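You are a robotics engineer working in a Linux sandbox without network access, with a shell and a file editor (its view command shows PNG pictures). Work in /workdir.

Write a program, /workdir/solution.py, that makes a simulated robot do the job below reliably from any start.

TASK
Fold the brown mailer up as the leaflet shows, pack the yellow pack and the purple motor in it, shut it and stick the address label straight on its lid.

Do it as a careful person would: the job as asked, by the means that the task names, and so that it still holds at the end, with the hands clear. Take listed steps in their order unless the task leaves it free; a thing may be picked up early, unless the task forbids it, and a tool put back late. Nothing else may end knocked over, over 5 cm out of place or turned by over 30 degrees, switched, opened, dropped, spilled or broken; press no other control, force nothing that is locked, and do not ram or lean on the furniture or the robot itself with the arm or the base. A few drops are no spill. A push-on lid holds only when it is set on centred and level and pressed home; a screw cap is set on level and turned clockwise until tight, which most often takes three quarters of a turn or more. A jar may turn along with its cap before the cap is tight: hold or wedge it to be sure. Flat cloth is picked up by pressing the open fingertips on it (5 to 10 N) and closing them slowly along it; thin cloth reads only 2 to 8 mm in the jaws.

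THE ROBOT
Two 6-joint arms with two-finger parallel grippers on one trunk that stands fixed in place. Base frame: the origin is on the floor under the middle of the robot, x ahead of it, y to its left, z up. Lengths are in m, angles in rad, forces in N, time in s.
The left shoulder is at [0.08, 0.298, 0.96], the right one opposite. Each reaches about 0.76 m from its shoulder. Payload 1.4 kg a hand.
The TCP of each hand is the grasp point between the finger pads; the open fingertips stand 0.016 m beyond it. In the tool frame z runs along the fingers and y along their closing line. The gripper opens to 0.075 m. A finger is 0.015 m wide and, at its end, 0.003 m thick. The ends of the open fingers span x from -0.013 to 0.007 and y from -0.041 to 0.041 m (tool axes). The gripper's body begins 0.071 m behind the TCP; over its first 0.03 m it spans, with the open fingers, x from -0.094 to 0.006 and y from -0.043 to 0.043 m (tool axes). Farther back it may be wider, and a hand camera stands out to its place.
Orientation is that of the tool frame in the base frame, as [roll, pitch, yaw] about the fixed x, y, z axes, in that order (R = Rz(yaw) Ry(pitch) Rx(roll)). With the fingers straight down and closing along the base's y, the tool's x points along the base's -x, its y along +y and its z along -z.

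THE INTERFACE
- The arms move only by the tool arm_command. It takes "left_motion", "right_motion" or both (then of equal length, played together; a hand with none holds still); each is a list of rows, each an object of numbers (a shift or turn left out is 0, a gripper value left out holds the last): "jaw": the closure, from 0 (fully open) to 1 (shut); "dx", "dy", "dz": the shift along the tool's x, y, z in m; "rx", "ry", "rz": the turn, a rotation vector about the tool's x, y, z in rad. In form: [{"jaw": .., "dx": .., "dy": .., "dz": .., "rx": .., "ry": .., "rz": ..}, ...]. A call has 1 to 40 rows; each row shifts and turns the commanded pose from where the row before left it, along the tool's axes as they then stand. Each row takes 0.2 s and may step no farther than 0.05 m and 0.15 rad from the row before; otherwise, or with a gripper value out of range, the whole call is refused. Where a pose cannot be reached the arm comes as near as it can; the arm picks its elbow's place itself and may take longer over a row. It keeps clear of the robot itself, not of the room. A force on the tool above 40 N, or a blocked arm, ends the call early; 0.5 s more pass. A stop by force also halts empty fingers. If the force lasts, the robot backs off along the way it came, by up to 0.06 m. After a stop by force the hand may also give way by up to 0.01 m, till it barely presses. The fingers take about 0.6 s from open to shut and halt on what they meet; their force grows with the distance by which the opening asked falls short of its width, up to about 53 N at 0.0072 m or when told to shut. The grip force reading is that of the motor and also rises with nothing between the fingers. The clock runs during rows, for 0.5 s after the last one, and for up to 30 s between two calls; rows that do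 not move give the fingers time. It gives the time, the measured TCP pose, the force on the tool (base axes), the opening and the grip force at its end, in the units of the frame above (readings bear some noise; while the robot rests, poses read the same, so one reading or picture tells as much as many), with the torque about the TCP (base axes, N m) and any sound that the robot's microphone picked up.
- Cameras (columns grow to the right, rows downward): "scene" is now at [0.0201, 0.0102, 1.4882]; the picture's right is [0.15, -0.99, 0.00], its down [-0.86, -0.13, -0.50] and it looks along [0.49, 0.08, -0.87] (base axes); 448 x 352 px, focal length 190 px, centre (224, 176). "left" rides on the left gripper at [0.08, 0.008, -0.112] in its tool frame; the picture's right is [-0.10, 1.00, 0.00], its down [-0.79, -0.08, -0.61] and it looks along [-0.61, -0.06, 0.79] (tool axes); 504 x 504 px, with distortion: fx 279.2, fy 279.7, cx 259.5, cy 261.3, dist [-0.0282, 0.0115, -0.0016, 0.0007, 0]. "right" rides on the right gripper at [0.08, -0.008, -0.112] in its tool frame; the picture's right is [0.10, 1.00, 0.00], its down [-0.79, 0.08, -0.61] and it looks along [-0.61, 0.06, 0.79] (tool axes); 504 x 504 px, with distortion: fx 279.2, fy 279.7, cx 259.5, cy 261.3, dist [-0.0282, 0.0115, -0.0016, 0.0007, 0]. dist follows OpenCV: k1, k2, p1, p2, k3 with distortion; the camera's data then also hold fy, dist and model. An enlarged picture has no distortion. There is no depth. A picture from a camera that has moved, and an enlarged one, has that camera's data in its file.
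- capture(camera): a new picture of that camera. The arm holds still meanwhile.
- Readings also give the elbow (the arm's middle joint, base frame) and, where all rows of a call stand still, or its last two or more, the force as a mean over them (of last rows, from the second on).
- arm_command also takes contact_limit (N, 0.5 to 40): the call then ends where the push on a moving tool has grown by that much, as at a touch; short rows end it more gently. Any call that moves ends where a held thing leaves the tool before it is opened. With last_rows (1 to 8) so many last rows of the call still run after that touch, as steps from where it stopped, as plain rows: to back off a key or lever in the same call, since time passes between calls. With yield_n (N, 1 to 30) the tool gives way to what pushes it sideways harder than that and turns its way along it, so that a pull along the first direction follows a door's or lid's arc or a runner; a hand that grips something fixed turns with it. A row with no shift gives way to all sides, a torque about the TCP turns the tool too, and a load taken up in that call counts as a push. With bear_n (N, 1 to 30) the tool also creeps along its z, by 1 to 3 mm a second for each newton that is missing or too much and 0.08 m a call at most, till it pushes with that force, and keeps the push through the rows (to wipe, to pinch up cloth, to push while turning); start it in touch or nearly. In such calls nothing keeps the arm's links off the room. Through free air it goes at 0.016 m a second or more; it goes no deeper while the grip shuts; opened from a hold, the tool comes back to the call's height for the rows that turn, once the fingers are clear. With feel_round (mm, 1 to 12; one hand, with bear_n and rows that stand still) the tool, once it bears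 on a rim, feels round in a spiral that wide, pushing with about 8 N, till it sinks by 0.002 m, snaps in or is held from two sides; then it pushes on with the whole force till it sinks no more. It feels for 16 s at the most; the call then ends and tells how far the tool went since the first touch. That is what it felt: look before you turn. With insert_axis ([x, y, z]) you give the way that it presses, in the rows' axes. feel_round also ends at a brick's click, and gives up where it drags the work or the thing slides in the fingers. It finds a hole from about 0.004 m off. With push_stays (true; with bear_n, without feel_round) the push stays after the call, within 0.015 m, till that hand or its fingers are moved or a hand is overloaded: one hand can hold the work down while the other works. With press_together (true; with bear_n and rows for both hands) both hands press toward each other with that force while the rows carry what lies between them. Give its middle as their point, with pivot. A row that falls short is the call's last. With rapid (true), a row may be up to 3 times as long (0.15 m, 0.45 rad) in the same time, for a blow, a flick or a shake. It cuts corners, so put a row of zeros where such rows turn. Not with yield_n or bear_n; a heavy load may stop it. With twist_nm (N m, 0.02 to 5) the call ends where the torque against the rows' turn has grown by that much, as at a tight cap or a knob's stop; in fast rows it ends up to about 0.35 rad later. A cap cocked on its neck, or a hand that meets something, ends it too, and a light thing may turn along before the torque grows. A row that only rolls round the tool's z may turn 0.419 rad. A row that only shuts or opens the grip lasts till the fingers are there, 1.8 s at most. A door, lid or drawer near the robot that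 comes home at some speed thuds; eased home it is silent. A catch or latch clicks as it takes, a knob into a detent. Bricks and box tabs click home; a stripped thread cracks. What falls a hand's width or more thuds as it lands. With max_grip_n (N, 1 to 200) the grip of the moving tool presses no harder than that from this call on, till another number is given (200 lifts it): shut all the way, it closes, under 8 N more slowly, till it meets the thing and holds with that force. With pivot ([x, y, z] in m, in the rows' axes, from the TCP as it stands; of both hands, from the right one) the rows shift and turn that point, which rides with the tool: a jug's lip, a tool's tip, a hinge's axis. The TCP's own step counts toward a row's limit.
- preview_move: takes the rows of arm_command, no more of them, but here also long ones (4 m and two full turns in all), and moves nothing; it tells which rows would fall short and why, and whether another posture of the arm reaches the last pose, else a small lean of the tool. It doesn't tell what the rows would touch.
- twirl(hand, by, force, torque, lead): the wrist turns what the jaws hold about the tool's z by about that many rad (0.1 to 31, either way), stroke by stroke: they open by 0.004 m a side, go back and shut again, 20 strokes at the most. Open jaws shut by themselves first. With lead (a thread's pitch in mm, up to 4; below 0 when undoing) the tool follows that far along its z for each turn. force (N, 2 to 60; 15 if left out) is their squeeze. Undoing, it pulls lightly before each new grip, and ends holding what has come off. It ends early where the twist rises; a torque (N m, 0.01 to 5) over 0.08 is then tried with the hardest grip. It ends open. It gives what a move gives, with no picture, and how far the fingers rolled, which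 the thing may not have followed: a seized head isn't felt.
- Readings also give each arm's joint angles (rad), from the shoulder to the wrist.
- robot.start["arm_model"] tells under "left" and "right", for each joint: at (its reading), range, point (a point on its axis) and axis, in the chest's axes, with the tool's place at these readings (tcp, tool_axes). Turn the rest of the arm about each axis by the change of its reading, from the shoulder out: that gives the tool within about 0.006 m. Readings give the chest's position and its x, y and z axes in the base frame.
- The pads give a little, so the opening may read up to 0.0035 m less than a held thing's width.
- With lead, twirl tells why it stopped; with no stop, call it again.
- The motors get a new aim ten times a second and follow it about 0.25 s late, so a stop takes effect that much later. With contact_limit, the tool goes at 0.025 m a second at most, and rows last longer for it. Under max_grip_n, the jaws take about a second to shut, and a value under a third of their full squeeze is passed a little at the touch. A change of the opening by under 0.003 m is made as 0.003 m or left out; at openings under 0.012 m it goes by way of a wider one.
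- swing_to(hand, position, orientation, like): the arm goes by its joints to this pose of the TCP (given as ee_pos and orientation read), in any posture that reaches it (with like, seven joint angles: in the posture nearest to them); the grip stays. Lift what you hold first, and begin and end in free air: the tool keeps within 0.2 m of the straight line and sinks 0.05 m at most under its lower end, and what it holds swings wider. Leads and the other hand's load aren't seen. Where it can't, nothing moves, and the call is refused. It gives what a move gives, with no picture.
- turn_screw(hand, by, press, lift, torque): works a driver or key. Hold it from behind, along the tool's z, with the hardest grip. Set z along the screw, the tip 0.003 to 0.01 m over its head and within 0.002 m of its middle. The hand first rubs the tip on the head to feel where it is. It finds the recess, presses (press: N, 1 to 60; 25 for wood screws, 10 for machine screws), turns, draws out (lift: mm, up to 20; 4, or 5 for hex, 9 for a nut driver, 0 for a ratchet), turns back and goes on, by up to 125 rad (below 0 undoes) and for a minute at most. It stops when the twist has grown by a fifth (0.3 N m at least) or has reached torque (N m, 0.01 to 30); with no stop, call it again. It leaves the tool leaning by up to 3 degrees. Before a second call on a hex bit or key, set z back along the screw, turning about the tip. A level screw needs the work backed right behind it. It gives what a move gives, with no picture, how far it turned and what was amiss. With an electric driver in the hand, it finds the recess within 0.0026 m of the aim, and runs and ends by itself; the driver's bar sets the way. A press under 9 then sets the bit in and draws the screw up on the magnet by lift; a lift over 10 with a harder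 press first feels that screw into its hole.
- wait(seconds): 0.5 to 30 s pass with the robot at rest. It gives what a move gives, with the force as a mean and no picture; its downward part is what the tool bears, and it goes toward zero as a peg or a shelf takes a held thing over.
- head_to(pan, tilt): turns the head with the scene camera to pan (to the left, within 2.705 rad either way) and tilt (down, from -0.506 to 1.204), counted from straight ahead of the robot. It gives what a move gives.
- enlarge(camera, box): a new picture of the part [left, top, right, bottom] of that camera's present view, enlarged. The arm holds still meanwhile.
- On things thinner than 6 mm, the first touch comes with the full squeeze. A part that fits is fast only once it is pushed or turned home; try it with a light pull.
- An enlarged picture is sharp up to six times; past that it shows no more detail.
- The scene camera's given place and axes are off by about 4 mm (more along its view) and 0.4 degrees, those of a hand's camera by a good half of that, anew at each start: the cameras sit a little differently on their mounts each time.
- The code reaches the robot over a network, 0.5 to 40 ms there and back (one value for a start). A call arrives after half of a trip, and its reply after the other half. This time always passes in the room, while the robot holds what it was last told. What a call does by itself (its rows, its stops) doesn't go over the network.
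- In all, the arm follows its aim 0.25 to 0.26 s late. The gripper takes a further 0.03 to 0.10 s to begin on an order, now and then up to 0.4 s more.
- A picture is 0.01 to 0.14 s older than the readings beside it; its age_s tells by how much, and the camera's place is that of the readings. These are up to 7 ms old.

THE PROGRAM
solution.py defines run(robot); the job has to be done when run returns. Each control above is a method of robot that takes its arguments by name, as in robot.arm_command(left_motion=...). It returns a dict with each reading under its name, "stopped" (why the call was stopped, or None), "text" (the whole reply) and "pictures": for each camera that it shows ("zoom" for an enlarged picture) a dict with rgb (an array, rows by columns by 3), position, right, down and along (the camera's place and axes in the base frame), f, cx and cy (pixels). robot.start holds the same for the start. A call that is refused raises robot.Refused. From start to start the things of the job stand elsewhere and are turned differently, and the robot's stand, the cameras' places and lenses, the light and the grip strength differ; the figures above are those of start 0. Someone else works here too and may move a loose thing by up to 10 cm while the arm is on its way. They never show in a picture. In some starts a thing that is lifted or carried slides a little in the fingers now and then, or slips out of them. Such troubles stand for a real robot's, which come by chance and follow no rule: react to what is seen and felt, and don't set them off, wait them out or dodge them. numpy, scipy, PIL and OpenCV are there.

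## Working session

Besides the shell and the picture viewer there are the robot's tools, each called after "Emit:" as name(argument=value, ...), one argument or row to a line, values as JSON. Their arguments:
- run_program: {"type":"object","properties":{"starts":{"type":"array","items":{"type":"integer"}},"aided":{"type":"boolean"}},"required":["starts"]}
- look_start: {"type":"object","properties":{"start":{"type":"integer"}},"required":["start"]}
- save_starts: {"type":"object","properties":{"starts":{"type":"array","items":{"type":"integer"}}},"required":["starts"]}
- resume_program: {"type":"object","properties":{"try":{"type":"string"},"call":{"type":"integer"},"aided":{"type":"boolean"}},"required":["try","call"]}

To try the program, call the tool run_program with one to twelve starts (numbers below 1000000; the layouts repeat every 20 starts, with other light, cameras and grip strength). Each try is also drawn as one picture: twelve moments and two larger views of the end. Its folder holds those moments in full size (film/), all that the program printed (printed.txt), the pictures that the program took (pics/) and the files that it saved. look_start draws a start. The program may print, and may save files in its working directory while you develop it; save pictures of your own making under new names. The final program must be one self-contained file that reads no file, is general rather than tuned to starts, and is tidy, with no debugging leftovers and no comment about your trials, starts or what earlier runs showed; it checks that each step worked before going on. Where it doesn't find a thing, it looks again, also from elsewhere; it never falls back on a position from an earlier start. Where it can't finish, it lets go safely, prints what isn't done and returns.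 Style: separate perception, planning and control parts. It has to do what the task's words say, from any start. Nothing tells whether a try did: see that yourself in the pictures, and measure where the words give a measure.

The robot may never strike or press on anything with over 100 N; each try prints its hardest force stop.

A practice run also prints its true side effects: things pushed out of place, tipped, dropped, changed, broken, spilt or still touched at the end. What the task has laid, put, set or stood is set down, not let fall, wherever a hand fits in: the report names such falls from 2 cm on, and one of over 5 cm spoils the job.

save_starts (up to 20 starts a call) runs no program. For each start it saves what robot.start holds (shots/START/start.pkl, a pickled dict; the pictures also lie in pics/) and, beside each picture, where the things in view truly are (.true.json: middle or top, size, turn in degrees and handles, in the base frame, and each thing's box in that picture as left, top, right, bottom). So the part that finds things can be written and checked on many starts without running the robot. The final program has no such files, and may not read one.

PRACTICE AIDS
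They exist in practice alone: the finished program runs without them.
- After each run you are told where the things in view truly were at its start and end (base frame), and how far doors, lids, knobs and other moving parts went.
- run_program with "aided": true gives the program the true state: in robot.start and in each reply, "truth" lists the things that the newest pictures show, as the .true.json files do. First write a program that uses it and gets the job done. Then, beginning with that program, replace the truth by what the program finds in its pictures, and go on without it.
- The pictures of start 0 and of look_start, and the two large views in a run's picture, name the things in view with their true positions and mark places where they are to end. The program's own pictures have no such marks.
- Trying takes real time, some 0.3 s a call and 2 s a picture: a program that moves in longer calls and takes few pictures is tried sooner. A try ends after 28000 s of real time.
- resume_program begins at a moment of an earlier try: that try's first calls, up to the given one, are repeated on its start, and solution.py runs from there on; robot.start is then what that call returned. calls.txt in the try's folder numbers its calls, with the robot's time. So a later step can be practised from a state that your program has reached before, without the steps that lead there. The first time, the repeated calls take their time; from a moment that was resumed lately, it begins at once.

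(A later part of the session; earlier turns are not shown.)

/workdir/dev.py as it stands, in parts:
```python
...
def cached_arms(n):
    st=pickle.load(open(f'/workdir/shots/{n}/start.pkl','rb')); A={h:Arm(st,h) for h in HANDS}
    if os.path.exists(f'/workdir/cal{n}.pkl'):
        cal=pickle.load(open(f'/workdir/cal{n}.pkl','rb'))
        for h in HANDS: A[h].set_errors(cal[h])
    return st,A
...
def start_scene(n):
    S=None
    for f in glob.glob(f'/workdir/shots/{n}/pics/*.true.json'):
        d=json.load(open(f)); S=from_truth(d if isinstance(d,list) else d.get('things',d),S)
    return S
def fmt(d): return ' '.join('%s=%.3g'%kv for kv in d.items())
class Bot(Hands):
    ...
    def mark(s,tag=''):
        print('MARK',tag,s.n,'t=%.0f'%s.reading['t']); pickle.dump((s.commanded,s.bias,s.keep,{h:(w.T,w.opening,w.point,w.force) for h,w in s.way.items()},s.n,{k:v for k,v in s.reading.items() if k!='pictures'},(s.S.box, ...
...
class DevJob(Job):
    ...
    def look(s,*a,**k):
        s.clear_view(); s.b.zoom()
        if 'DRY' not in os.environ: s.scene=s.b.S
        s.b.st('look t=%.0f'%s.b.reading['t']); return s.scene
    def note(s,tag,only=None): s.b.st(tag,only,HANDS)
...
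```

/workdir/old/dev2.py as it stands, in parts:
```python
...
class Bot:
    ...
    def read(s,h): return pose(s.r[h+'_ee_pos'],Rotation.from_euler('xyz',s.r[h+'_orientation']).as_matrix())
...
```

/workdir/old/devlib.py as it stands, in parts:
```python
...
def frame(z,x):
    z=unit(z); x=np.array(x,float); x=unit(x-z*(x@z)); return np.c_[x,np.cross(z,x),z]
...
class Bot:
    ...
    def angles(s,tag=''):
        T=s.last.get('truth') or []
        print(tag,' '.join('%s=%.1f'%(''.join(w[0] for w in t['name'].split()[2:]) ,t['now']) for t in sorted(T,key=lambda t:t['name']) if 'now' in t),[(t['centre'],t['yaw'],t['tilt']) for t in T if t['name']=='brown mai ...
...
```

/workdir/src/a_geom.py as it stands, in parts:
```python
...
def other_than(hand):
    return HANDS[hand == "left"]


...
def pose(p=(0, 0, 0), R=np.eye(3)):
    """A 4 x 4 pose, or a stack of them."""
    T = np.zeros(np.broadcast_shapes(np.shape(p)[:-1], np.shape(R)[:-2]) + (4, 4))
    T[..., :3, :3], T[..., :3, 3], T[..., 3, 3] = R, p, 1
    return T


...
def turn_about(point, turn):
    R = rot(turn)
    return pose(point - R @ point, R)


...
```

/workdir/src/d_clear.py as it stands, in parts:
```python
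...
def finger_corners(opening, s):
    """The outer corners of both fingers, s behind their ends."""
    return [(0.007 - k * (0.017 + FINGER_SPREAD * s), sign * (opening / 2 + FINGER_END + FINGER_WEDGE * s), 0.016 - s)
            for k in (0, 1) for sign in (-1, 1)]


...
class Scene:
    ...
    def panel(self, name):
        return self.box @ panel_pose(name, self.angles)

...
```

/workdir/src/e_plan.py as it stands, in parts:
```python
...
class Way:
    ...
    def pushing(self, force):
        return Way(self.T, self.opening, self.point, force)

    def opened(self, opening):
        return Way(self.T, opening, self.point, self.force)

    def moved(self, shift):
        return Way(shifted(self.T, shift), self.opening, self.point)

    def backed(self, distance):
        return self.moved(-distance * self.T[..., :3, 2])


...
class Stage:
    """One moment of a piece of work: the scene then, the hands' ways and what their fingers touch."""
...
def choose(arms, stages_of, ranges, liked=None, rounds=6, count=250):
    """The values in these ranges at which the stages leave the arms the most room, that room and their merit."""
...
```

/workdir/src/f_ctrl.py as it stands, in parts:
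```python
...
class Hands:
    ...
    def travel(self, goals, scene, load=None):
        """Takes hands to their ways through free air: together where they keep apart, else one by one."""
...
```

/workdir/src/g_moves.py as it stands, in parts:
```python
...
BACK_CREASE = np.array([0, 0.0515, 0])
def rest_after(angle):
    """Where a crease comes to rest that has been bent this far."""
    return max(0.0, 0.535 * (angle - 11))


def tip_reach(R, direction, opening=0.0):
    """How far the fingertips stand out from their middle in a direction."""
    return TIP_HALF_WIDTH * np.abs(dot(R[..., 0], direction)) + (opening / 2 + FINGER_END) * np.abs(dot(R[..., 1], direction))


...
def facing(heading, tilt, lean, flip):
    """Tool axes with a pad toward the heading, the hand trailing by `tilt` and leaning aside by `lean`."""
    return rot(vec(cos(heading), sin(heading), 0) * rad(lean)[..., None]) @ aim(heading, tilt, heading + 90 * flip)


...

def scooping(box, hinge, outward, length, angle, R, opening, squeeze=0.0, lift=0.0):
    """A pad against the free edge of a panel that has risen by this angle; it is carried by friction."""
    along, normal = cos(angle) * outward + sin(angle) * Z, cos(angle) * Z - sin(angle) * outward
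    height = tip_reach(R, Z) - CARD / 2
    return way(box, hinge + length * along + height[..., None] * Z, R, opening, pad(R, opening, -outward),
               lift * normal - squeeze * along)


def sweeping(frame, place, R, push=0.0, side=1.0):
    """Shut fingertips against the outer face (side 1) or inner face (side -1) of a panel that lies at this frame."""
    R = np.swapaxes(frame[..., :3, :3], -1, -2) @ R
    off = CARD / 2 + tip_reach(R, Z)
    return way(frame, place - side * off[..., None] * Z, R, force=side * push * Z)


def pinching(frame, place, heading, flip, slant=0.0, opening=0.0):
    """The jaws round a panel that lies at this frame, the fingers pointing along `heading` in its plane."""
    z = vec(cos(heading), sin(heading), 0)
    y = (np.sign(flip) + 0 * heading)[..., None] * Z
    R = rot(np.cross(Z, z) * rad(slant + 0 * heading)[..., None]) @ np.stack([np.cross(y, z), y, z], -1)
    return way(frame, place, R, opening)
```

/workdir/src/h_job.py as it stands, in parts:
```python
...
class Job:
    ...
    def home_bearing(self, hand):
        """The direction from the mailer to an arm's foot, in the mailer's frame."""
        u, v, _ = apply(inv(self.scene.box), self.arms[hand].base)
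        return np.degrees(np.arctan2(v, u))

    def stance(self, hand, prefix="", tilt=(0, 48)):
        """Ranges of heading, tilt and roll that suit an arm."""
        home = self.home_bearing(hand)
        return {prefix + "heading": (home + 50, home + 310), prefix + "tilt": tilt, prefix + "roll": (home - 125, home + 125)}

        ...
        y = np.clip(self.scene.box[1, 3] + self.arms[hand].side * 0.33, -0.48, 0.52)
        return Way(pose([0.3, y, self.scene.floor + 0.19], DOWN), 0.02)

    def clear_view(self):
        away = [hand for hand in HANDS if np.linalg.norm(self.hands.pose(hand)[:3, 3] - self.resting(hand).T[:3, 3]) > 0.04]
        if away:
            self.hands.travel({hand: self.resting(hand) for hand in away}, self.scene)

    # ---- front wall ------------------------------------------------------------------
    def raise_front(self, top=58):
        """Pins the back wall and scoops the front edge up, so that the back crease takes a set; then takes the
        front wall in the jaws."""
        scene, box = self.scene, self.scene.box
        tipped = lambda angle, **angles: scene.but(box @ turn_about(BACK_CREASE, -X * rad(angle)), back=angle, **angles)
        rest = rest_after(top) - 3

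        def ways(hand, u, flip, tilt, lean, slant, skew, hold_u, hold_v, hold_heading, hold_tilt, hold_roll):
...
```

```bash
cd /workdir
python3 - <<'E'
s=open('src/g_moves.py').read()
s=s.replace('''def scooping(''','''def straddling(box, u, v, heading, tilt, opening=0.06):
    """Both fingertips set on the flat card, apart, so that it can neither slide nor turn."""
    R = aim(heading, tilt, heading + 180)
    return way(box, vec(u, v, CARD / 2 + tip_reach(R, Z)), R, opening)


def scooping(''')
open('src/g_moves.py','w').write(s)
s=open('src/h_job.py').read()
s=s[:s.index('    # ---- front wall')]+'''    def pin(self, hand, prefix="hold_"):
        home = self.home_bearing(hand)
        return {prefix + "heading": (home + 55, home + 305), prefix + "tilt": (-35, 48)}

    # ---- front wall ------------------------------------------------------------------
    def raise_front(self, top=58):
        """Pins the back wall and scoops the front edge up, so that the back crease takes a set; then takes the
        front wall in the jaws."""
        scene, box = self.scene, self.scene.box
        tipped = lambda angle, **angles: scene.but(box @ turn_about(BACK_CREASE, -X * rad(angle)), back=angle, **angles)
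        rest = rest_after(top) - 3

        def ways(hand, u, flip, tilt, lean, slant, skew, hold_u, hold_v, hold_heading, hold_tilt):
            def scoop(angle, load=1.0):
                share = np.clip((angle - 12) / 35, 0, 1)
                R = facing(90, 9 + (tilt - 9) * share, lean * (0.3 + 0.7 * share), np.sign(flip))
                return scooping(box, BACK_CREASE + vec(u, 0, 0), -Y, 0.168, angle, R, 0.03,
                                load * np.interp(angle, [20, 45], [6.5, 4]), load * min(angle / 8, 1.4))
            grip = pinching(tipped(rest).box, vec(u, -0.092, 0), 90 + skew, -flip, slant, 0.06)
            return scoop, grip, straddling(box, hold_u, hold_v + 0.032 * abs(cos(hold_heading)), hold_heading, hold_tilt)

        def stages(hand, **values):
            scoop, grip, hold = ways(hand, **values)
            held = hold.pushing(-18 * Z - 2 * box[:3, 1])
            return [Stage(tipped(angle), {hand: w, other_than(hand): held}, ["front"]) for angle, w in
                    [(angle, scoop(angle)) for angle in (0, 20, top)] + [(rest, grip), (rest, grip.backed(0.04))]]

        hand, values = self.plan("raise the front wall", stages, lambda hand: dict(
            u=(-0.06, 0.06), flip=(-1, 1), tilt=(9, 45), lean=(-35, 35), slant=(0, 32), skew=(-45, 45), hold_u=(-0.06, 0.06),
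            hold_v=(0.08, 0.108), **self.pin(other_than(hand))),
            lambda u, hold_u, lean, slant, skew, **_: -0.12 * abs(u - hold_u) - 0.01 * (abs(u) < 0.028)
            - 6e-5 * (abs(lean) + slant + abs(skew)))
        holder = other_than(hand)
        scoop, grip, hold = ways(hand, **values)
        forward = box[:3, 1]
        before = scoop(0, 0).moved(-0.009 * forward)
        self.hands.travel({holder: hold.moved(0.025 * Z), hand: before.moved(0.025 * Z)}, scene)
        self.hands.go({holder: [hold.moved(0.003 * Z), hold.pushing(-18 * Z)],
                       hand: [before.moved(0.002 * Z), before.pushing(-3 * Z)]}, step=0.012)
        self.note("down", "front back")
        self.hands.go({holder: [hold.pushing(-18 * Z), hold.pushing(-18 * Z - 2 * forward)],
                       hand: [scoop(0, 0).pushing(forward - 3 * Z), scoop(0).pushing(6.5 * forward - 2 * Z)]}, step=0.004)
        self.note("scoop", "front back")
        self.hands.go({hand: [scoop(angle) for angle in (2, 5, 10)]}, step=0.006)
        self.note("10", "front back lid")
        self.hands.go({hand: [scoop(angle) for angle in np.linspace(20, top, 4)]}, step=0.015)
        self.note("top", "front back lid")
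        self.hands.go({hand: [scoop(angle, load) for angle, load in ((45, 0.6), (35, 0.3), (rest, 0))] + [grip.backed(0.045)],
                       holder: [hold.pushing(-14 * Z)]})
        self.note("rest", "front back lid")
        self.hands.go({hand: [grip, grip.opened(0), grip.opened(0)]})
        self.note("grip", "front back lid")
        self.hands.go({holder: [hold, hold.backed(0.04)]})
        self.scene = tipped(rest)
        return hand
'''
open('src/h_job.py','w').write(s)
E
cat > allplan.py <<'E'
"""plan-only check of one Job step on all layouts: python3 allplan.py 'j.raise_front()' [starts]"""
import sys
exec(open('/workdir/dev.py').read())
class Done(Exception): pass
class P(DevJob):
    def __init__(s,n): s.start,s.arms=cached_arms(n); s.scene=start_scene(n); s.attempt=0
    def plan(s,*a,**k): DevJob.plan(s,*a,**k); raise Done
for n in (eval(sys.argv[2]) if len(sys.argv)>2 else range(20)):
    j=P(n); print(n,end=' ')
    try: exec(sys.argv[1])
    except (Done,Trouble): pass
E
python3 allplan.py 'j.raise_front()'
```

```text
0 plan raise the front wall right u=0.0457 flip=-0.994 tilt=22.4 lean=32.9 slant=32 skew=15.6 hold_u=0.0344 hold_v=0.0927 hold_heading=148 hold_tilt=-21.1 room 15 1.1s
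1 plan raise the front wall left u=-0.043 flip=0.518 tilt=39.8 lean=-26.7 slant=17.3 skew=-26 hold_u=-0.00579 hold_v=0.0947 hold_heading=-4.34 hold_tilt=-30.9 room 9 0.8s
2 NO PLAN raise the front wall right u=-0.06 flip=0.518 tilt=15.6 lean=-24.5 slant=4.4 skew=-15.2 hold_u=-0.0281 hold_v=0.0952 hold_heading=192 hold_tilt=24.4 -0.019318407555302855
3 plan raise the front wall left u=-0.0425 flip=0.722 tilt=31.7 lean=-31.8 slant=31.6 skew=-22.5 hold_u=-0.0265 hold_v=0.0936 hold_heading=186 hold_tilt=40 room 5 0.9s
4 plan raise the front wall right u=0.06 flip=-0.25 tilt=45 lean=-5.49 slant=27 skew=45 hold_u=0.06 hold_v=0.106 hold_heading=192 hold_tilt=-31.3 room 6 1.0s
5 plan raise the front wall left u=-0.033 flip=-0.797 tilt=45 lean=0.766 slant=15.6 skew=8.49 hold_u=-0.00642 hold_v=0.0803 hold_heading=188 hold_tilt=24.9 room 11 1.2s
6 plan raise the front wall right u=0.0294 flip=-0.376 tilt=38.4 lean=14.1 slant=5.55 skew=13.7 hold_u=0.0185 hold_v=0.0926 hold_heading=13.5 hold_tilt=48 room 0 0.7s
7 plan raise the front wall right u=0.0478 flip=-1 tilt=16.7 lean=22.4 slant=22.4 skew=31.5 hold_u=-0.0217 hold_v=0.0835 hold_heading=15.8 hold_tilt=42.9 room 13 0.8s
8 plan raise the front wall right u=-0.049 flip=-0.472 tilt=11.2 lean=35 slant=12.4 skew=31.4 hold_u=-0.0499 hold_v=0.0966 hold_heading=11.6 hold_tilt=39.7 room 4 0.9s
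9 plan raise the front wall right u=0.06 flip=-0.389 tilt=43.2 lean=34.1 slant=30.1 skew=37 hold_u=0.0424 hold_v=0.102 hold_heading=18.2 hold_tilt=38.5 room 11 1.2s
10 plan raise the front wall left u=0.0363 flip=-0.673 tilt=9 lean=5.48 slant=32 skew=17.2 hold_u=0.0414 hold_v=0.0832 hold_heading=224 hold_tilt=14.1 room 8 1.0s
11 plan raise the front wall right u=0.0306 flip=-0.329 tilt=27.7 lean=35 slant=23.9 skew=23.6 hold_u=0.0286 hold_v=0.0979 hold_heading=4.33 hold_tilt=42.7 room 11 0.8s
12 plan raise the front wall left u=0.0527 flip=0.156 tilt=40.9 lean=-28.3 slant=32 skew=-33.3 hold_u=0.0599 hold_v=0.0991 hold_heading=171 hold_tilt=45.5 room 5 1.1s
13 plan raise the front wall right u=0.0592 flip=-0.219 tilt=41.7 lean=35 slant=22.2 skew=40.9 hold_u=0.0255 hold_v=0.1 hold_heading=32.8 hold_tilt=31.1 room 10 1.0s
14 plan raise the front wall right u=0.04 flip=-0.165 tilt=20.4 lean=8.76 slant=31.8 skew=22.1 hold_u=-0.0434 hold_v=0.0813 hold_heading=12.8 hold_tilt=45.4 room 13 0.8s
15 plan raise the front wall left u=0.0397 flip=-0.49 tilt=16.8 lean=-13.1 slant=14.5 skew=15 hold_u=0.0414 hold_v=0.108 hold_heading=206 hold_tilt=44.3 room 0 0.9s
16 plan raise the front wall right u=0.0544 flip=-0.152 tilt=42.8 lean=14.1 slant=17.2 skew=39.4 hold_u=-0.0346 hold_v=0.0932 hold_heading=20.7 hold_tilt=44.7 room 10 0.7s
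17 NO PLAN raise the front wall right u=-0.06 flip=0.86 tilt=25.6 lean=-25.4 slant=6.06 skew=-15 hold_u=-0.0552 hold_v=0.08 hold_heading=285 hold_tilt=37.6 -0.014381961150081493
18 plan raise the front wall left u=-0.0379 flip=0.124 tilt=44.1 lean=-30.3 slant=12.9 skew=-25.3 hold_u=-0.0136 hold_v=0.0976 hold_heading=-3.91 hold_tilt=-32.1 room 6 1.0s
19 plan raise the front wall right u=-0.0446 flip=0.949 tilt=26.1 lean=34.5 slant=32 skew=-19.6 hold_u=-0.0503 hold_v=0.0986 hold_heading=6.62 hold_tilt=31.4 room 15 1.1s
```

```bash
cd /workdir; cat > o6.py <<'E'
exec(open('/workdir/dev.py').read())
st,A=cached_arms(3); S0=start_scene(3); S0.blocks={}
def test(x,y,yaw,a0,top,hand):
    S=S0.but(pose([x,y,0.7505],rot(Z*rad(yaw))),back=24)
    def stages(u,flip,skew):
        g=lambda a,op=0: pinching(S.but(front=a).panel('front'),vec(u,-0.099,0),90+skew,flip,0,op)
        return [Stage(S.but(front=a),{hand:g(a)},['front']) for a in np.linspace(a0,top,4)]+[Stage(S.but(front=top),{hand:g(top,0.024)},['front'])]
    p,room,_=choose(A,stages,dict(u=(-0.06,0.06),flip=(-1,1),skew=(-65,65)),rounds=4,count=120)
    return '%3.0f(%s%3.0f)'%(1000*room,'+-'[int(p['flip']<0)],p['skew'])
for a0,top in((55,145),(55,135)):
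  for yaw in(-90,-60,-30,0):
    print(a0,top,'yaw',yaw)
    for x in(0.36,0.42,0.48):
        print('  ',x,*[test(x,y,yaw,a0,top,'left')+test(x,y,yaw,a0,top,'right')+' |' for y in(-0.08,0,0.1,0.18)])
E
python3 o6.py
```

```text
55 145 yaw -90
   0.36   4(+-51) -6(- 39) |   2(+-38)  3(- 46) |  -7(+-31)  4(- 49) |  -3(--38)  4(- 50) |
   0.42   3(+-53) -6(+ 41) |  -0(+-56) -0(- 56) |  -6(--39)  2(- 54) |  -8(--42) -0(- 55) |
   0.48 -10(+-64)-20(+ 51) | -12(+-64)-13(- 65) | -18(--50)-11(- 64) | -21(--52)-12(- 64) |
55 145 yaw -60
   0.36  15(+-37)-17(+ 48) |  13(+-36)-20(+ 51) |  12(+-33)-26(+ 65) |   8(+-34)-145(+ 65) |
   0.42  15(+-23)-44(+ 65) |  16(+-23)-117(+ 65) |  15(+-29)-300(+ 65) |   9(+-38)-458(+ 65) |
   0.48  13(+-48)-247(--65) |  15(+-29)-401(+ 65) |  13(+-35)-595(+ 65) |   5(+-41)-780(+ 65) |
55 145 yaw -30
   0.36   7(+-40) -8(--39) |  19(+-29)-21(--53) |  20(+ -2)-336(--65) |  21(+ -4)-743(--65) |
   0.42  18(+-41) -9(--42) |  20(+-26)-31(--65) |  21(+ -0)-427(--65) |  21(+-10)-849(--65) |
   0.48  18(+-39)-14(+-65) |  19(+-23)-64(--65) |  19(+ -9)-548(--65) |  20(+-14)-982(--65) |
55 145 yaw 0
   0.36 -21(--65) 13(+-36) |   5(+-45)  4(+-42) |  17(+-26)-11(+-64) |  20(+-23)-65(--65) |
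   0.42 -25(--55) 15(+-32) |   9(+-49)  9(+-45) |  19(+-31)-10(+-63) |  20(+-30)-38(--65) |
   0.48 -25(--55) 15(+-31) |   8(+-51) 10(+-44) |  18(+-37) -9(+-63) |  20(+-28)-38(--65) |
55 135 yaw -90
   0.36   5(+-31)  5(- 30) |   5(+-31)  5(- 31) |   4(+-30)  5(- 31) |   1(+-15)  4(- 50) |
   0.42  12(+-47)  3(- 42) |  13(+-44) 11(- 45) |   3(+-40) 11(- 48) |  -0(--37)  9(- 54) |
   0.48   3(+-58) -2(- 61) |   3(+-58)  2(- 59) |  -1(--43)  1(- 59) |  -6(--45) -4(- 62) |
55 135 yaw -60
   0.36  15(+-37) -3(+ 40) |  15(+-37) -6(+ 45) |  17(+-10)-16(+ 55) |  15(+-11)-26(+ 65) |
   0.42  20(+-22)-21(+ 53) |  21(+-18)-29(+ 63) |  20(+-22)-163(+ 65) |  19(+-27)-324(+ 65) |
   0.48  20(+-29)-156(--65) |  20(+-26)-298(+ 65) |  20(+-30)-461(+ 65) |  17(+-34)-628(+ 65) |
55 135 yaw -30
   0.36   7(+-40) -2(+-33) |  20(+-30) -7(--46) |  21(+ -8)-226(--65) |  21(+ -3)-639(--65) |
   0.42  19(+-41)  5(--38) |  20(+-22)-10(--51) |  21(+ -5)-318(--65) |  21(+ -5)-734(--65) |
   0.48  19(+-39)  4(+-57) |  20(+-23)-21(--62) |  21(+ -4)-417(--65) |  21(+-12)-848(--65) |
55 135 yaw 0
   0.36 -18(--56) 20(+-25) |   9(+-46) 15(+-35) |  20(+-28)  2(+-56) |  20(+-20)-24(--62) |
   0.42 -18(--56) 20(+-26) |  15(+-50) 18(+-36) |  20(+-31)  5(+-57) |  20(+-21)-21(--62) |
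   0.48 -18(--56) 20(+-26) |  11(+-53) 18(+-39) |  19(+-34)  3(+-58) |  20(+-22)-28(--61) |
```

```bash
cd /workdir; cat > o7.py <<'E'
exec(open('/workdir/dev.py').read())
st,A=cached_arms(3); S0=start_scene(3); S0.blocks={}
class J(Job):
    def __init__(s,S): s.arms=A; s.scene=S
def test(x,y,yaw,a0,hand,side):
    S=S0.but(pose([x,y,0.7505],rot(Z*rad(yaw))),front=35); j=J(S); o=other_than(hand)
    def Rs(a,heading,tilt,roll,follow): return S.box[:3,:3]@rot(vec(rad(follow*(a-175)),0,0))@aim(heading,tilt,roll)
    def stages(u,v,heading,tilt,roll,follow,hold_u,hold_heading,hold_tilt):
        H=straddling(S.box,side*(hold_u+0.032*abs(sin(hold_heading))),0,hold_heading,hold_tilt).pushing(-16*Z)
        return [Stage(S.but(back=a),{o:H,hand:sweeping(S.but(back=a).panel('lid'),vec(u,v,0),Rs(a,heading,tilt,roll,follow),2.4*min(1,(a-a0)/50))},['lid','back']) for a in (a0,90,130,175)]
    def liked(u,heading,tilt,roll,follow,**k):
        into=np.min([dot(Rs(a,heading,tilt,roll,follow)[...,2],S.but(back=a).panel('lid')[:3,2]) for a in (a0,90,130,175)],0)
        return -0.1*np.maximum(0.3-into,0)+0.03*u*side
    p,room,_=choose(A,stages,dict(u=(-0.06,0.06),v=(0.13,0.17),follow=(0,0.7),hold_u=(0.14,0.15),**j.stance(hand),**j.pin(o)),liked,rounds=5,count=150)
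    return '%3.0f'%max(-99,1000*(room+min(0,liked(**{k:np.array(v) for k,v in p.items()})-0.03*p['u']*side)))
import sys
a0=float(sys.argv[1])
for yaw in(-90,-60,-30,0):
    print(a0,'yaw',yaw)
    for x in(0.36,0.42,0.48):
        print('  ',x,*[' '.join(test(x,y,yaw,a0,h,sd) for h,sd in(('left',1),('left',-1),('right',-1)))+' |' for y in(-0.08,0.04,0.16)],flush=True)
E
(python3 o7.py 50 > /tmp/a.txt &  python3 o7.py 65 > /tmp/b.txt; wait); paste /tmp/a.txt /tmp/b.txt
```

```text
50.0 yaw -90	65.0 yaw -90
   0.36 -45 -53 -39 | -32 -52 -33 | -38 -70 -37 |	   0.36 -18 -19 -17 | -10 -31 -16 | -20 -36 -26 |
   0.42 -60 -68 -64 | -64 -72 -66 | -62 -99 -79 |	   0.42 -37 -53 -34 | -37 -49 -35 | -34 -99 -38 |
   0.48 -76 -88 -78 | -75 -99 -82 | -79 -99 -90 |	   0.48 -55 -68 -60 | -52 -79 -55 | -58 -99 -75 |
50.0 yaw -60	65.0 yaw -60
   0.36   9  -6 -70 |   4  -9 -88 |  -9 -25 -95 |	   0.36  16  -2 -44 |  16  -6 -64 |   2 -13 -80 |
   0.42  -1 -17 -91 |  -8 -22 -99 | -27 -37 -99 |	   0.42  18 -12 -71 |  10  -5 -84 |   1 -14 -99 |
   0.48  -9 -23 -99 | -24 -32 -99 | -37 -70 -99 |	   0.48  -5 -21 -78 |  -7 -15 -99 | -21 -36 -99 |
50.0 yaw -30	65.0 yaw -30
   0.36  16  -1 -65 |  10   0 -87 |  -2  -4 -99 |	   0.36  18   0 -43 |  16   0 -76 |   4  -1 -99 |
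   0.42   8   0 -71 |   1   0 -98 |  -4  -9 -99 |	   0.42  13   0 -51 |   4   3 -79 |   3  -4 -99 |
   0.48   4  -5 -76 |  -6   0 -99 |  -8  -2 -99 |	   0.48   1   8 -56 |  -1   3 -90 |  -4   0 -99 |
50.0 yaw 0	65.0 yaw 0
   0.36  -3   0 -27 |   1   0 -60 |  -5  -1 -99 |	   0.36   3   0  -8 |   2   0 -44 |  -4   0 -80 |
   0.42  -4   0 -32 |  -4   0 -69 | -13   0 -99 |	   0.42   1   0 -11 |  -5   2 -45 | -14   0 -75 |
   0.48  -6  12 -27 |  -9  10 -74 | -99  12 -99 |	   0.48  -5  14 -10 |  -6  12 -48 | -99  15 -77 |
```

```bash
cd /workdir; cat > o7.py <<'E'
exec(open('/workdir/dev.py').read())
st,A=cached_arms(3); S0=start_scene(3); S0.blocks={}
class J(Job):
    def __init__(s,S): s.arms=A; s.scene=S
ROD=np.array([p for s in np.arange(0,0.081,0.01) for p in finger_corners(0,s)])-TIP
def rod(frame,u,v,R,push):
    R=frame[:3,:3].T@R; P=ROD@np.swapaxes(R,-1,-2)
    off=(P[...,2]-np.maximum(np.abs(P[...,0]+u[...,None])-0.126,0)*1.0).max(-1)+CARD/2
    return way(frame,vec(u,v,-off),R,force=push*Z)
def test(x,y,yaw,a0,hand,side,pr=False):
    S=S0.but(pose([x,y,0.7505],rot(Z*rad(yaw))),front=35); j=J(S); o=other_than(hand)
    def Rs(a,heading,tilt,roll,follow): return S.box[:3,:3]@rot(vec(rad(follow*(a-175)),0,0))@aim(heading,tilt,roll)
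    def stages(u,heading,tilt,roll,follow,hold_u,hold_heading,hold_tilt):
        H=straddling(S.box,side*(hold_u+0.032*abs(sin(hold_heading))),0,hold_heading,hold_tilt).pushing(-16*Z)
        return [Stage(S.but(back=a),{o:H,hand:rod(S.but(back=a).panel('lid'),u,np.interp(a,[100,160],[0.175,0.13]),Rs(a,heading,tilt,roll,follow),2*min(1,(a-a0)/50))},['lid','back','wingL','wingR']) for a in (a0,90,130,175)]
    rg=dict(u=(-0.07,0.07),follow=(0,0.7),hold_u=(0.14,0.15),**j.stance(hand,tilt=(20,70)),**j.pin(o))
    p,room,_=choose(A,stages,rg,lambda u,**k:0.03*u*side,rounds=5,count=150)
    if pr: print(fmt(p))
    return '%3.0f'%max(-99,1000*room)
import sys
a0=float(sys.argv[1])
test(0.42,0,-90,a0,'left',1,True)
for yaw in(-90,-60):
    print(a0,'yaw',yaw)
    for x in(0.36,0.42,0.48):
        print('  ',x,*[' '.join(test(x,y,yaw,a0,h,sd) for h,sd in(('left',1),('right',-1)))+' |' for y in(-0.08,0.04,0.16)],flush=True)
E
(python3 o7.py 30 > /tmp/a.txt &  python3 o7.py 50 > /tmp/b.txt; wait); cat /tmp/a.txt /tmp/b.txt
```

```text
u=-0.07 follow=0.00871 hold_u=0.148 heading=18.7 tilt=47.3 roll=-71 hold_heading=85.2 hold_tilt=17.6
30.0 yaw -90
   0.36  18  14 |  15  15 |  10  11 |
   0.42   9   5 |   9   7 |   3   4 |
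   0.48  -1   4 |   3   2 |  -3  -5 |
30.0 yaw -60
   0.36  12   4 |  15   3 |  13  -4 |
   0.42  18   3 |  14  -5 |  15  -8 |
   0.48  16  -2 |  14  -8 |  11 -99 |
u=-0.0579 follow=0 hold_u=0.144 heading=18.8 tilt=50.9 roll=-98.5 hold_heading=59.1 hold_tilt=-16.2
50.0 yaw -90
   0.36  17  15 |  16  16 |  16  19 |
   0.42  14  15 |  17  15 |  -0  14 |
   0.48   9   9 |   6   8 |  -2   3 |
50.0 yaw -60
   0.36  17   7 |  20   5 |  10   0 |
   0.42  16   4 |  19   1 |  17  -5 |
   0.48  20  -1 |  17  -6 |  12 -92 |
```

```bash
cd /workdir
python3 - <<'E'
s=open('src/g_moves.py').read()
a=s.index('def sweeping'); b=s.index('def pinching')
s=s[:a]+'''SHUT_FINGERS = np.array([p for s in np.arange(0, 0.081, 0.01) for p in finger_corners(0, s)]) - TIP


def sweeping(frame, u, v, R, rim, push=0.0):
    """Shut fingers against the outer face of a panel that lies at this frame and ends at |u|, |v| = rim."""
    R = frame[:3, :3].T @ R
    P = vec(u, v, 0)[..., None, :] + SHUT_FINGERS @ np.swapaxes(R, -1, -2)
    off = (P[..., 2] - np.maximum((np.abs(P[..., :2]) - rim).max(-1), 0)).max(-1) + CARD / 2
    return way(frame, vec(u, v, -off), R, force=push * Z)


'''+s[b:]
open('src/g_moves.py','w').write(s)
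s=open('src/h_job.py').read()
s=s.replace('def raise_front(self, top=58)','def raise_front(self, top=62)')
s=s.replace('''            return scoop, grip, straddling(''','''            fold = lambda tip, angle: pinching(tipped(tip, front=angle).panel("front"), vec(u, -0.092, 0), 90 + skew, -flip)
            return scoop, grip, fold, straddling(''')
s=s.replace("scoop, grip, hold = ways","scoop, grip, fold, hold = ways")
s=s.replace('''+ [(rest, grip), (rest, grip.backed(0.04))]]
''','''+ [(rest, grip), (rest, grip.backed(0.04))]] + [
                Stage(scene.but(back=rest, front=angle), {hand: fold(0, angle)}, ["front"]) for angle in (70, 92)]
''')
s=s.replace('''        self.scene = tipped(rest)
        return hand
''','''        self.hands.go({hand: [fold(rest * 0.6, 50), fold(0, 70).pushing(-3 * Z), fold(0, 92).pushing(-3 * Z)]})
        self.note("fold", "front back lid")
        self.hands.go({hand: [fold(0, 70), fold(0, 70).opened(0.05), fold(0, 70).opened(0.05).backed(0.05)]})
        self.scene = scene.but(back=rest, front=rest_after(92))
        return hand

    # ---- front and back wall ---------------------------------------------------------
    def crease_walls(self, top=176):
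        """Pins one side flap, and bends the back wall and then the front wall right over, so that they spring back
        to upright."""
        box, end = self.scene.box, rest_after(top)
        scenes = {"back": self.scene, "front": self.scene.but(back=end)}

        def sweep(wall, angle, u, heading, tilt, roll, follow):
            scene = scenes[wall].but(**{wall: angle})
            turn = rot(HINGES[wall][2] * rad(follow * (angle - top))[..., None])
            R = box[:3, :3] @ turn @ aim(heading, tilt, roll)
            load = np.clip((angle - scenes[wall].angles[wall]) / 30, 0, 1)
            if wall == "back":
                v = np.interp(angle, [110, 165], [0.175, 0.125])
                return scene, sweeping(scene.panel("lid"), u, v, R, (0.126, 1), load * 0.2 / (v - 0.0515))
            return scene, sweeping(scene.panel("front"), u, -0.103, R, (0.127, 0.1165), load * 3.6)

        def pinned(hand, hold_u, hold_heading, hold_tilt):
            u = self.arms[hand].side * (hold_u + 0.038 * abs(sin(hold_heading)))
            return straddling(box, u, 0, hold_heading, hold_tilt, 0.072)

        def stages(wall, hand, hold, **values):
            start = scenes[wall].angles[wall] - 5
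            touched = ["lid", "back", "wingL", "wingR"] if wall == "back" else ["front"]
            found = [sweep(wall, angle, **values) for angle in (start, 85, 130, top)]
            found += [(scene, w.backed(0.08 if wall == "back" else 0.04)) for scene, w in found[:2]]
            return [Stage(scene, {hand: w, other_than(hand): hold.pushing(-20 * Z)}, touched) for scene, w in found]

        def back_stages(hand, hold_u, hold_heading, hold_tilt, **values):
            return stages("back", hand, pinned(hand, hold_u, hold_heading, hold_tilt), **values)

        hand, values = self.plan("fold the back wall", back_stages, lambda hand: dict(
            u=np.sort(-self.arms[hand].side * np.array([0.045, 0.068])), follow=(0, 0.5), hold_u=(0.14, 0.15),
            **self.stance(hand, tilt=(30, 70)), **{**self.pin(other_than(hand)), "hold_tilt": (-20, 20)}),
            lambda hold_heading, hold_tilt, **_: -0.003 * abs(sin(hold_heading)) - 1e-4 * abs(hold_tilt))
        holder, side = other_than(hand), self.arms[hand].side
        hold = pinned(hand, *[values.pop(key) for key in ("hold_u", "hold_heading", "hold_tilt")])
        plans = {"back": values, "front": self.plan("fold the front wall", lambda hand, **values: stages("front", hand, hold, **values),
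                 lambda hand: dict(u=(-0.06, 0.06), follow=(0, 0.4), **self.stance(hand, tilt=(10, 55))),
                 lambda u, heading, tilt, **_: 0.08 * side * u - 0.01 * (abs(u) < 0.022)
                 - 3e-4 * np.maximum(30 - tilt * sin(heading), 0), [hand])[1]}
        for wall, values in plans.items():
            start, away = scenes[wall].angles[wall] - 5, 0.08 if wall == "back" else 0.04
            at = lambda angle: sweep(wall, angle, **values)[1]
            self.hands.travel({hand: at(start).backed(away), **({holder: hold.moved(0.02 * Z)} if wall == "back" else {})}, scenes[wall])
            self.hands.go({hand: [at(start).backed(away / 2), at(start)], holder: [hold.pushing(-6 * Z), hold.pushing(-20 * Z)]}, step=0.02)
            self.note("start", "front back lid wing* outer*")
            for a in (60, 90, 120, 150, top):
                self.hands.go({hand: [at(a - 15), at(a)]}, step=0.02)
                self.note(a, "front back lid wing* outer*")
            self.hands.go({hand: [at(a).pushing(0 * Z) for a in (160, 145, 130, 115, 100, end - 8)] + [at(end - 8).backed(away)]})
            self.note("end", "front back lid wing* outer*")
        self.hands.go({holder: [hold, hold.moved(0.03 * Z)]})
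        self.scene = self.scene.but(front=end, back=end)
''')
open('src/h_job.py','w').write(s)
E
cat > solution.py <<'E'
exec(open('/workdir/dev.py').read())
def run(robot):
    j=DevJob(robot,3); j.look(); h=j.raise_front(); j.look(); j.b.mark(); j.crease_walls(); j.look(); j.b.mark()
E
WHY=1 python3 dry.py 3
```

```text
plan raise the front wall right u=0.0597 flip=-0.185 tilt=24.3 lean=21 slant=29.4 skew=22 hold_u=0.059 hold_v=0.0889 hold_heading=5.66 hold_tilt=45 room 1 1.0s
    0 r sl0.65/0.64 all18 fl18 tr82 feeder106 | l sl0.52/0.61 all18 fl18 tr222 motor53 arms 64/5
    1 r sl0.46/0.45 all26 fl76 tr94 front26 | l sl0.52/0.61 all18 fl18 tr222 outerL42 arms 29/6
    2 r sl0.29/0.30 all31 fl167 tr183 front31 | l sl0.52/0.61 all18 fl18 tr222 base25 arms 34/39
    3 r sl0.07/0.07 all31 fl57 tr62 front_earR31 q[ 0.6  0.1  2.7 -0.4  1.6  1.9] | l sl0.52/0.61 all18 fl18 tr222 base42 arms 106/62
    4 r sl0.02/0.02 all55 fl89 tr50 front_earR82 q[ 0.6 -0.1  2.8 -0.2  1.6  1.9] | l sl0.52/0.61 all18 fl18 tr222 base42 arms 112/85
    5 r sl0.02/0.02 all3 fl54 tr95 front_earR3 q[ 0.5  0.3  2.5 -0.2  1.4  2. ]
    6 r sl0.08/0.08 all3 fl57 tr148 front_earR3 q[0.4 0.5 2.1 0.4 1.2 2. ]
GUARD? -6 mm at t=10.1
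GUARD? -3 mm at t=10.1
MARK  14 t=30
NO PLAN fold the back wall left u=-0.0544 follow=0.178 hold_u=0.147 heading=51.4 tilt=53.7 roll=-6.13 hold_heading=236 hold_tilt=-0.976 -0.004217888116104307
    0 l sl0.11/0.11 all-22 fl-22 tr292 motor-14 q[0.3 1.2 1.2 0.2 1.1 1.9] | r sl-0.07/-0.07 all19 fl21 tr93 feeder19 q[ 0.4  0.6  2.1  0.6  1.5 -2.1] arms 153/141
    1 l sl0.10/0.10 all10 fl116 tr253 tuck10 q[0.3 0.6 1.8 0.1 1.2 2. ] | r sl-0.07/-0.07 all19 fl21 tr93 feeder19 q[ 0.4  0.6  2.1  0.6  1.5 -2.1] arms 103/122
    2 l sl0.02/0.02 all9 fl87 tr117 tuck9 q[ 0.5  0.3  2.5 -0.5  1.3  2. ] | r sl-0.07/-0.07 all-1 fl21 tr93 wingR-1 q[ 0.4  0.6  2.1  0.6  1.5 -2.1] arms 92/97
    3 l sl0.02/0.03 all-3 fl-3 tr14 front_earL-1 q[ 0.5  0.8  2.7 -1.2  1.5  2. ] | r sl-0.07/-0.07 all19 fl21 tr93 feeder19 q[ 0.4  0.6  2.1  0.6  1.5 -2.1] arms 57/66
    4 l sl0.19/0.19 all10 fl43 tr294 motor10 q[0.2 0.9 1.5 0.3 1.1 1.9] | r sl-0.07/-0.07 all19 fl21 tr93 feeder19 q[ 0.4  0.6  2.1  0.6  1.5 -2.1] arms 158/142
    5 l sl0.16/0.16 all64 fl175 tr270 tuck64 q[0.2 0.3 1.9 0.2 1.2 1.9] | r sl-0.07/-0.07 all19 fl21 tr93 feeder19 q[ 0.4  0.6  2.1  0.6  1.5 -2.1] arms 139/144Traceback (most recent call last):
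  File "/workdir/dry.py", line 30, in <module>
    runpy.run_path('/workdir/solution.py')['run'](m); print('dry ok t=%.0f'%m.r['t'])
    ~~~~~~~~~~~~~~~~~~~~~~~~~~~~~~~~~~~~~~~~~~~~~^^^
  File "/workdir/solution.py", line 3, in run
    j=DevJob(robot,3); j.look(); h=j.raise_front(); j.look(); j.b.mark(); j.crease_walls(); j.look(); j.b.mark()
                                                                          ~~~~~~~~~~~~~~^^
  File "/workdir/src/h_job.py", line 129, in crease_walls
    hand, values = self.plan("fold the back wall", back_stages, lambda hand: dict(
                   ~~~~~~~~~^^^^^^^^^^^^^^^^^^^^^^^^^^^^^^^^^^^^^^^^^^^^^^^^^^^^^^
        u=np.sort(-self.arms[hand].side * np.array([0.045, 0.068])), follow=(0, 0.5), hold_u=(0.14, 0.15),
        ^^^^^^^^^^^^^^^^^^^^^^^^^^^^^^^^^^^^^^^^^^^^^^^^^^^^^^^^^^^^^^^^^^^^^^^^^^^^^^^^^^^^^^^^^^^^^^^^^^
        **self.stance(hand, tilt=(30, 70)), **{**self.pin(other_than(hand)), "hold_tilt": (-20, 20)}),
        ^^^^^^^^^^^^^^^^^^^^^^^^^^^^^^^^^^^^^^^^^^^^^^^^^^^^^^^^^^^^^^^^^^^^^^^^^^^^^^^^^^^^^^^^^^^^^^
        lambda hold_heading, hold_tilt, **_: -0.003 * abs(sin(hold_heading)) - 1e-4 * abs(hold_tilt))
        ^^^^^^^^^^^^^^^^^^^^^^^^^^^^^^^^^^^^^^^^^^^^^^^^^^^^^^^^^^^^^^^^^^^^^^^^^^^^^^^^^^^^^^^^^^^^^
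  File "<string>", line 69, in plan
  File "/workdir/src/h_job.py", line 15, in plan
    raise Trouble("no room to " + what)
<run_path>.Trouble: no room to fold the back wall
```

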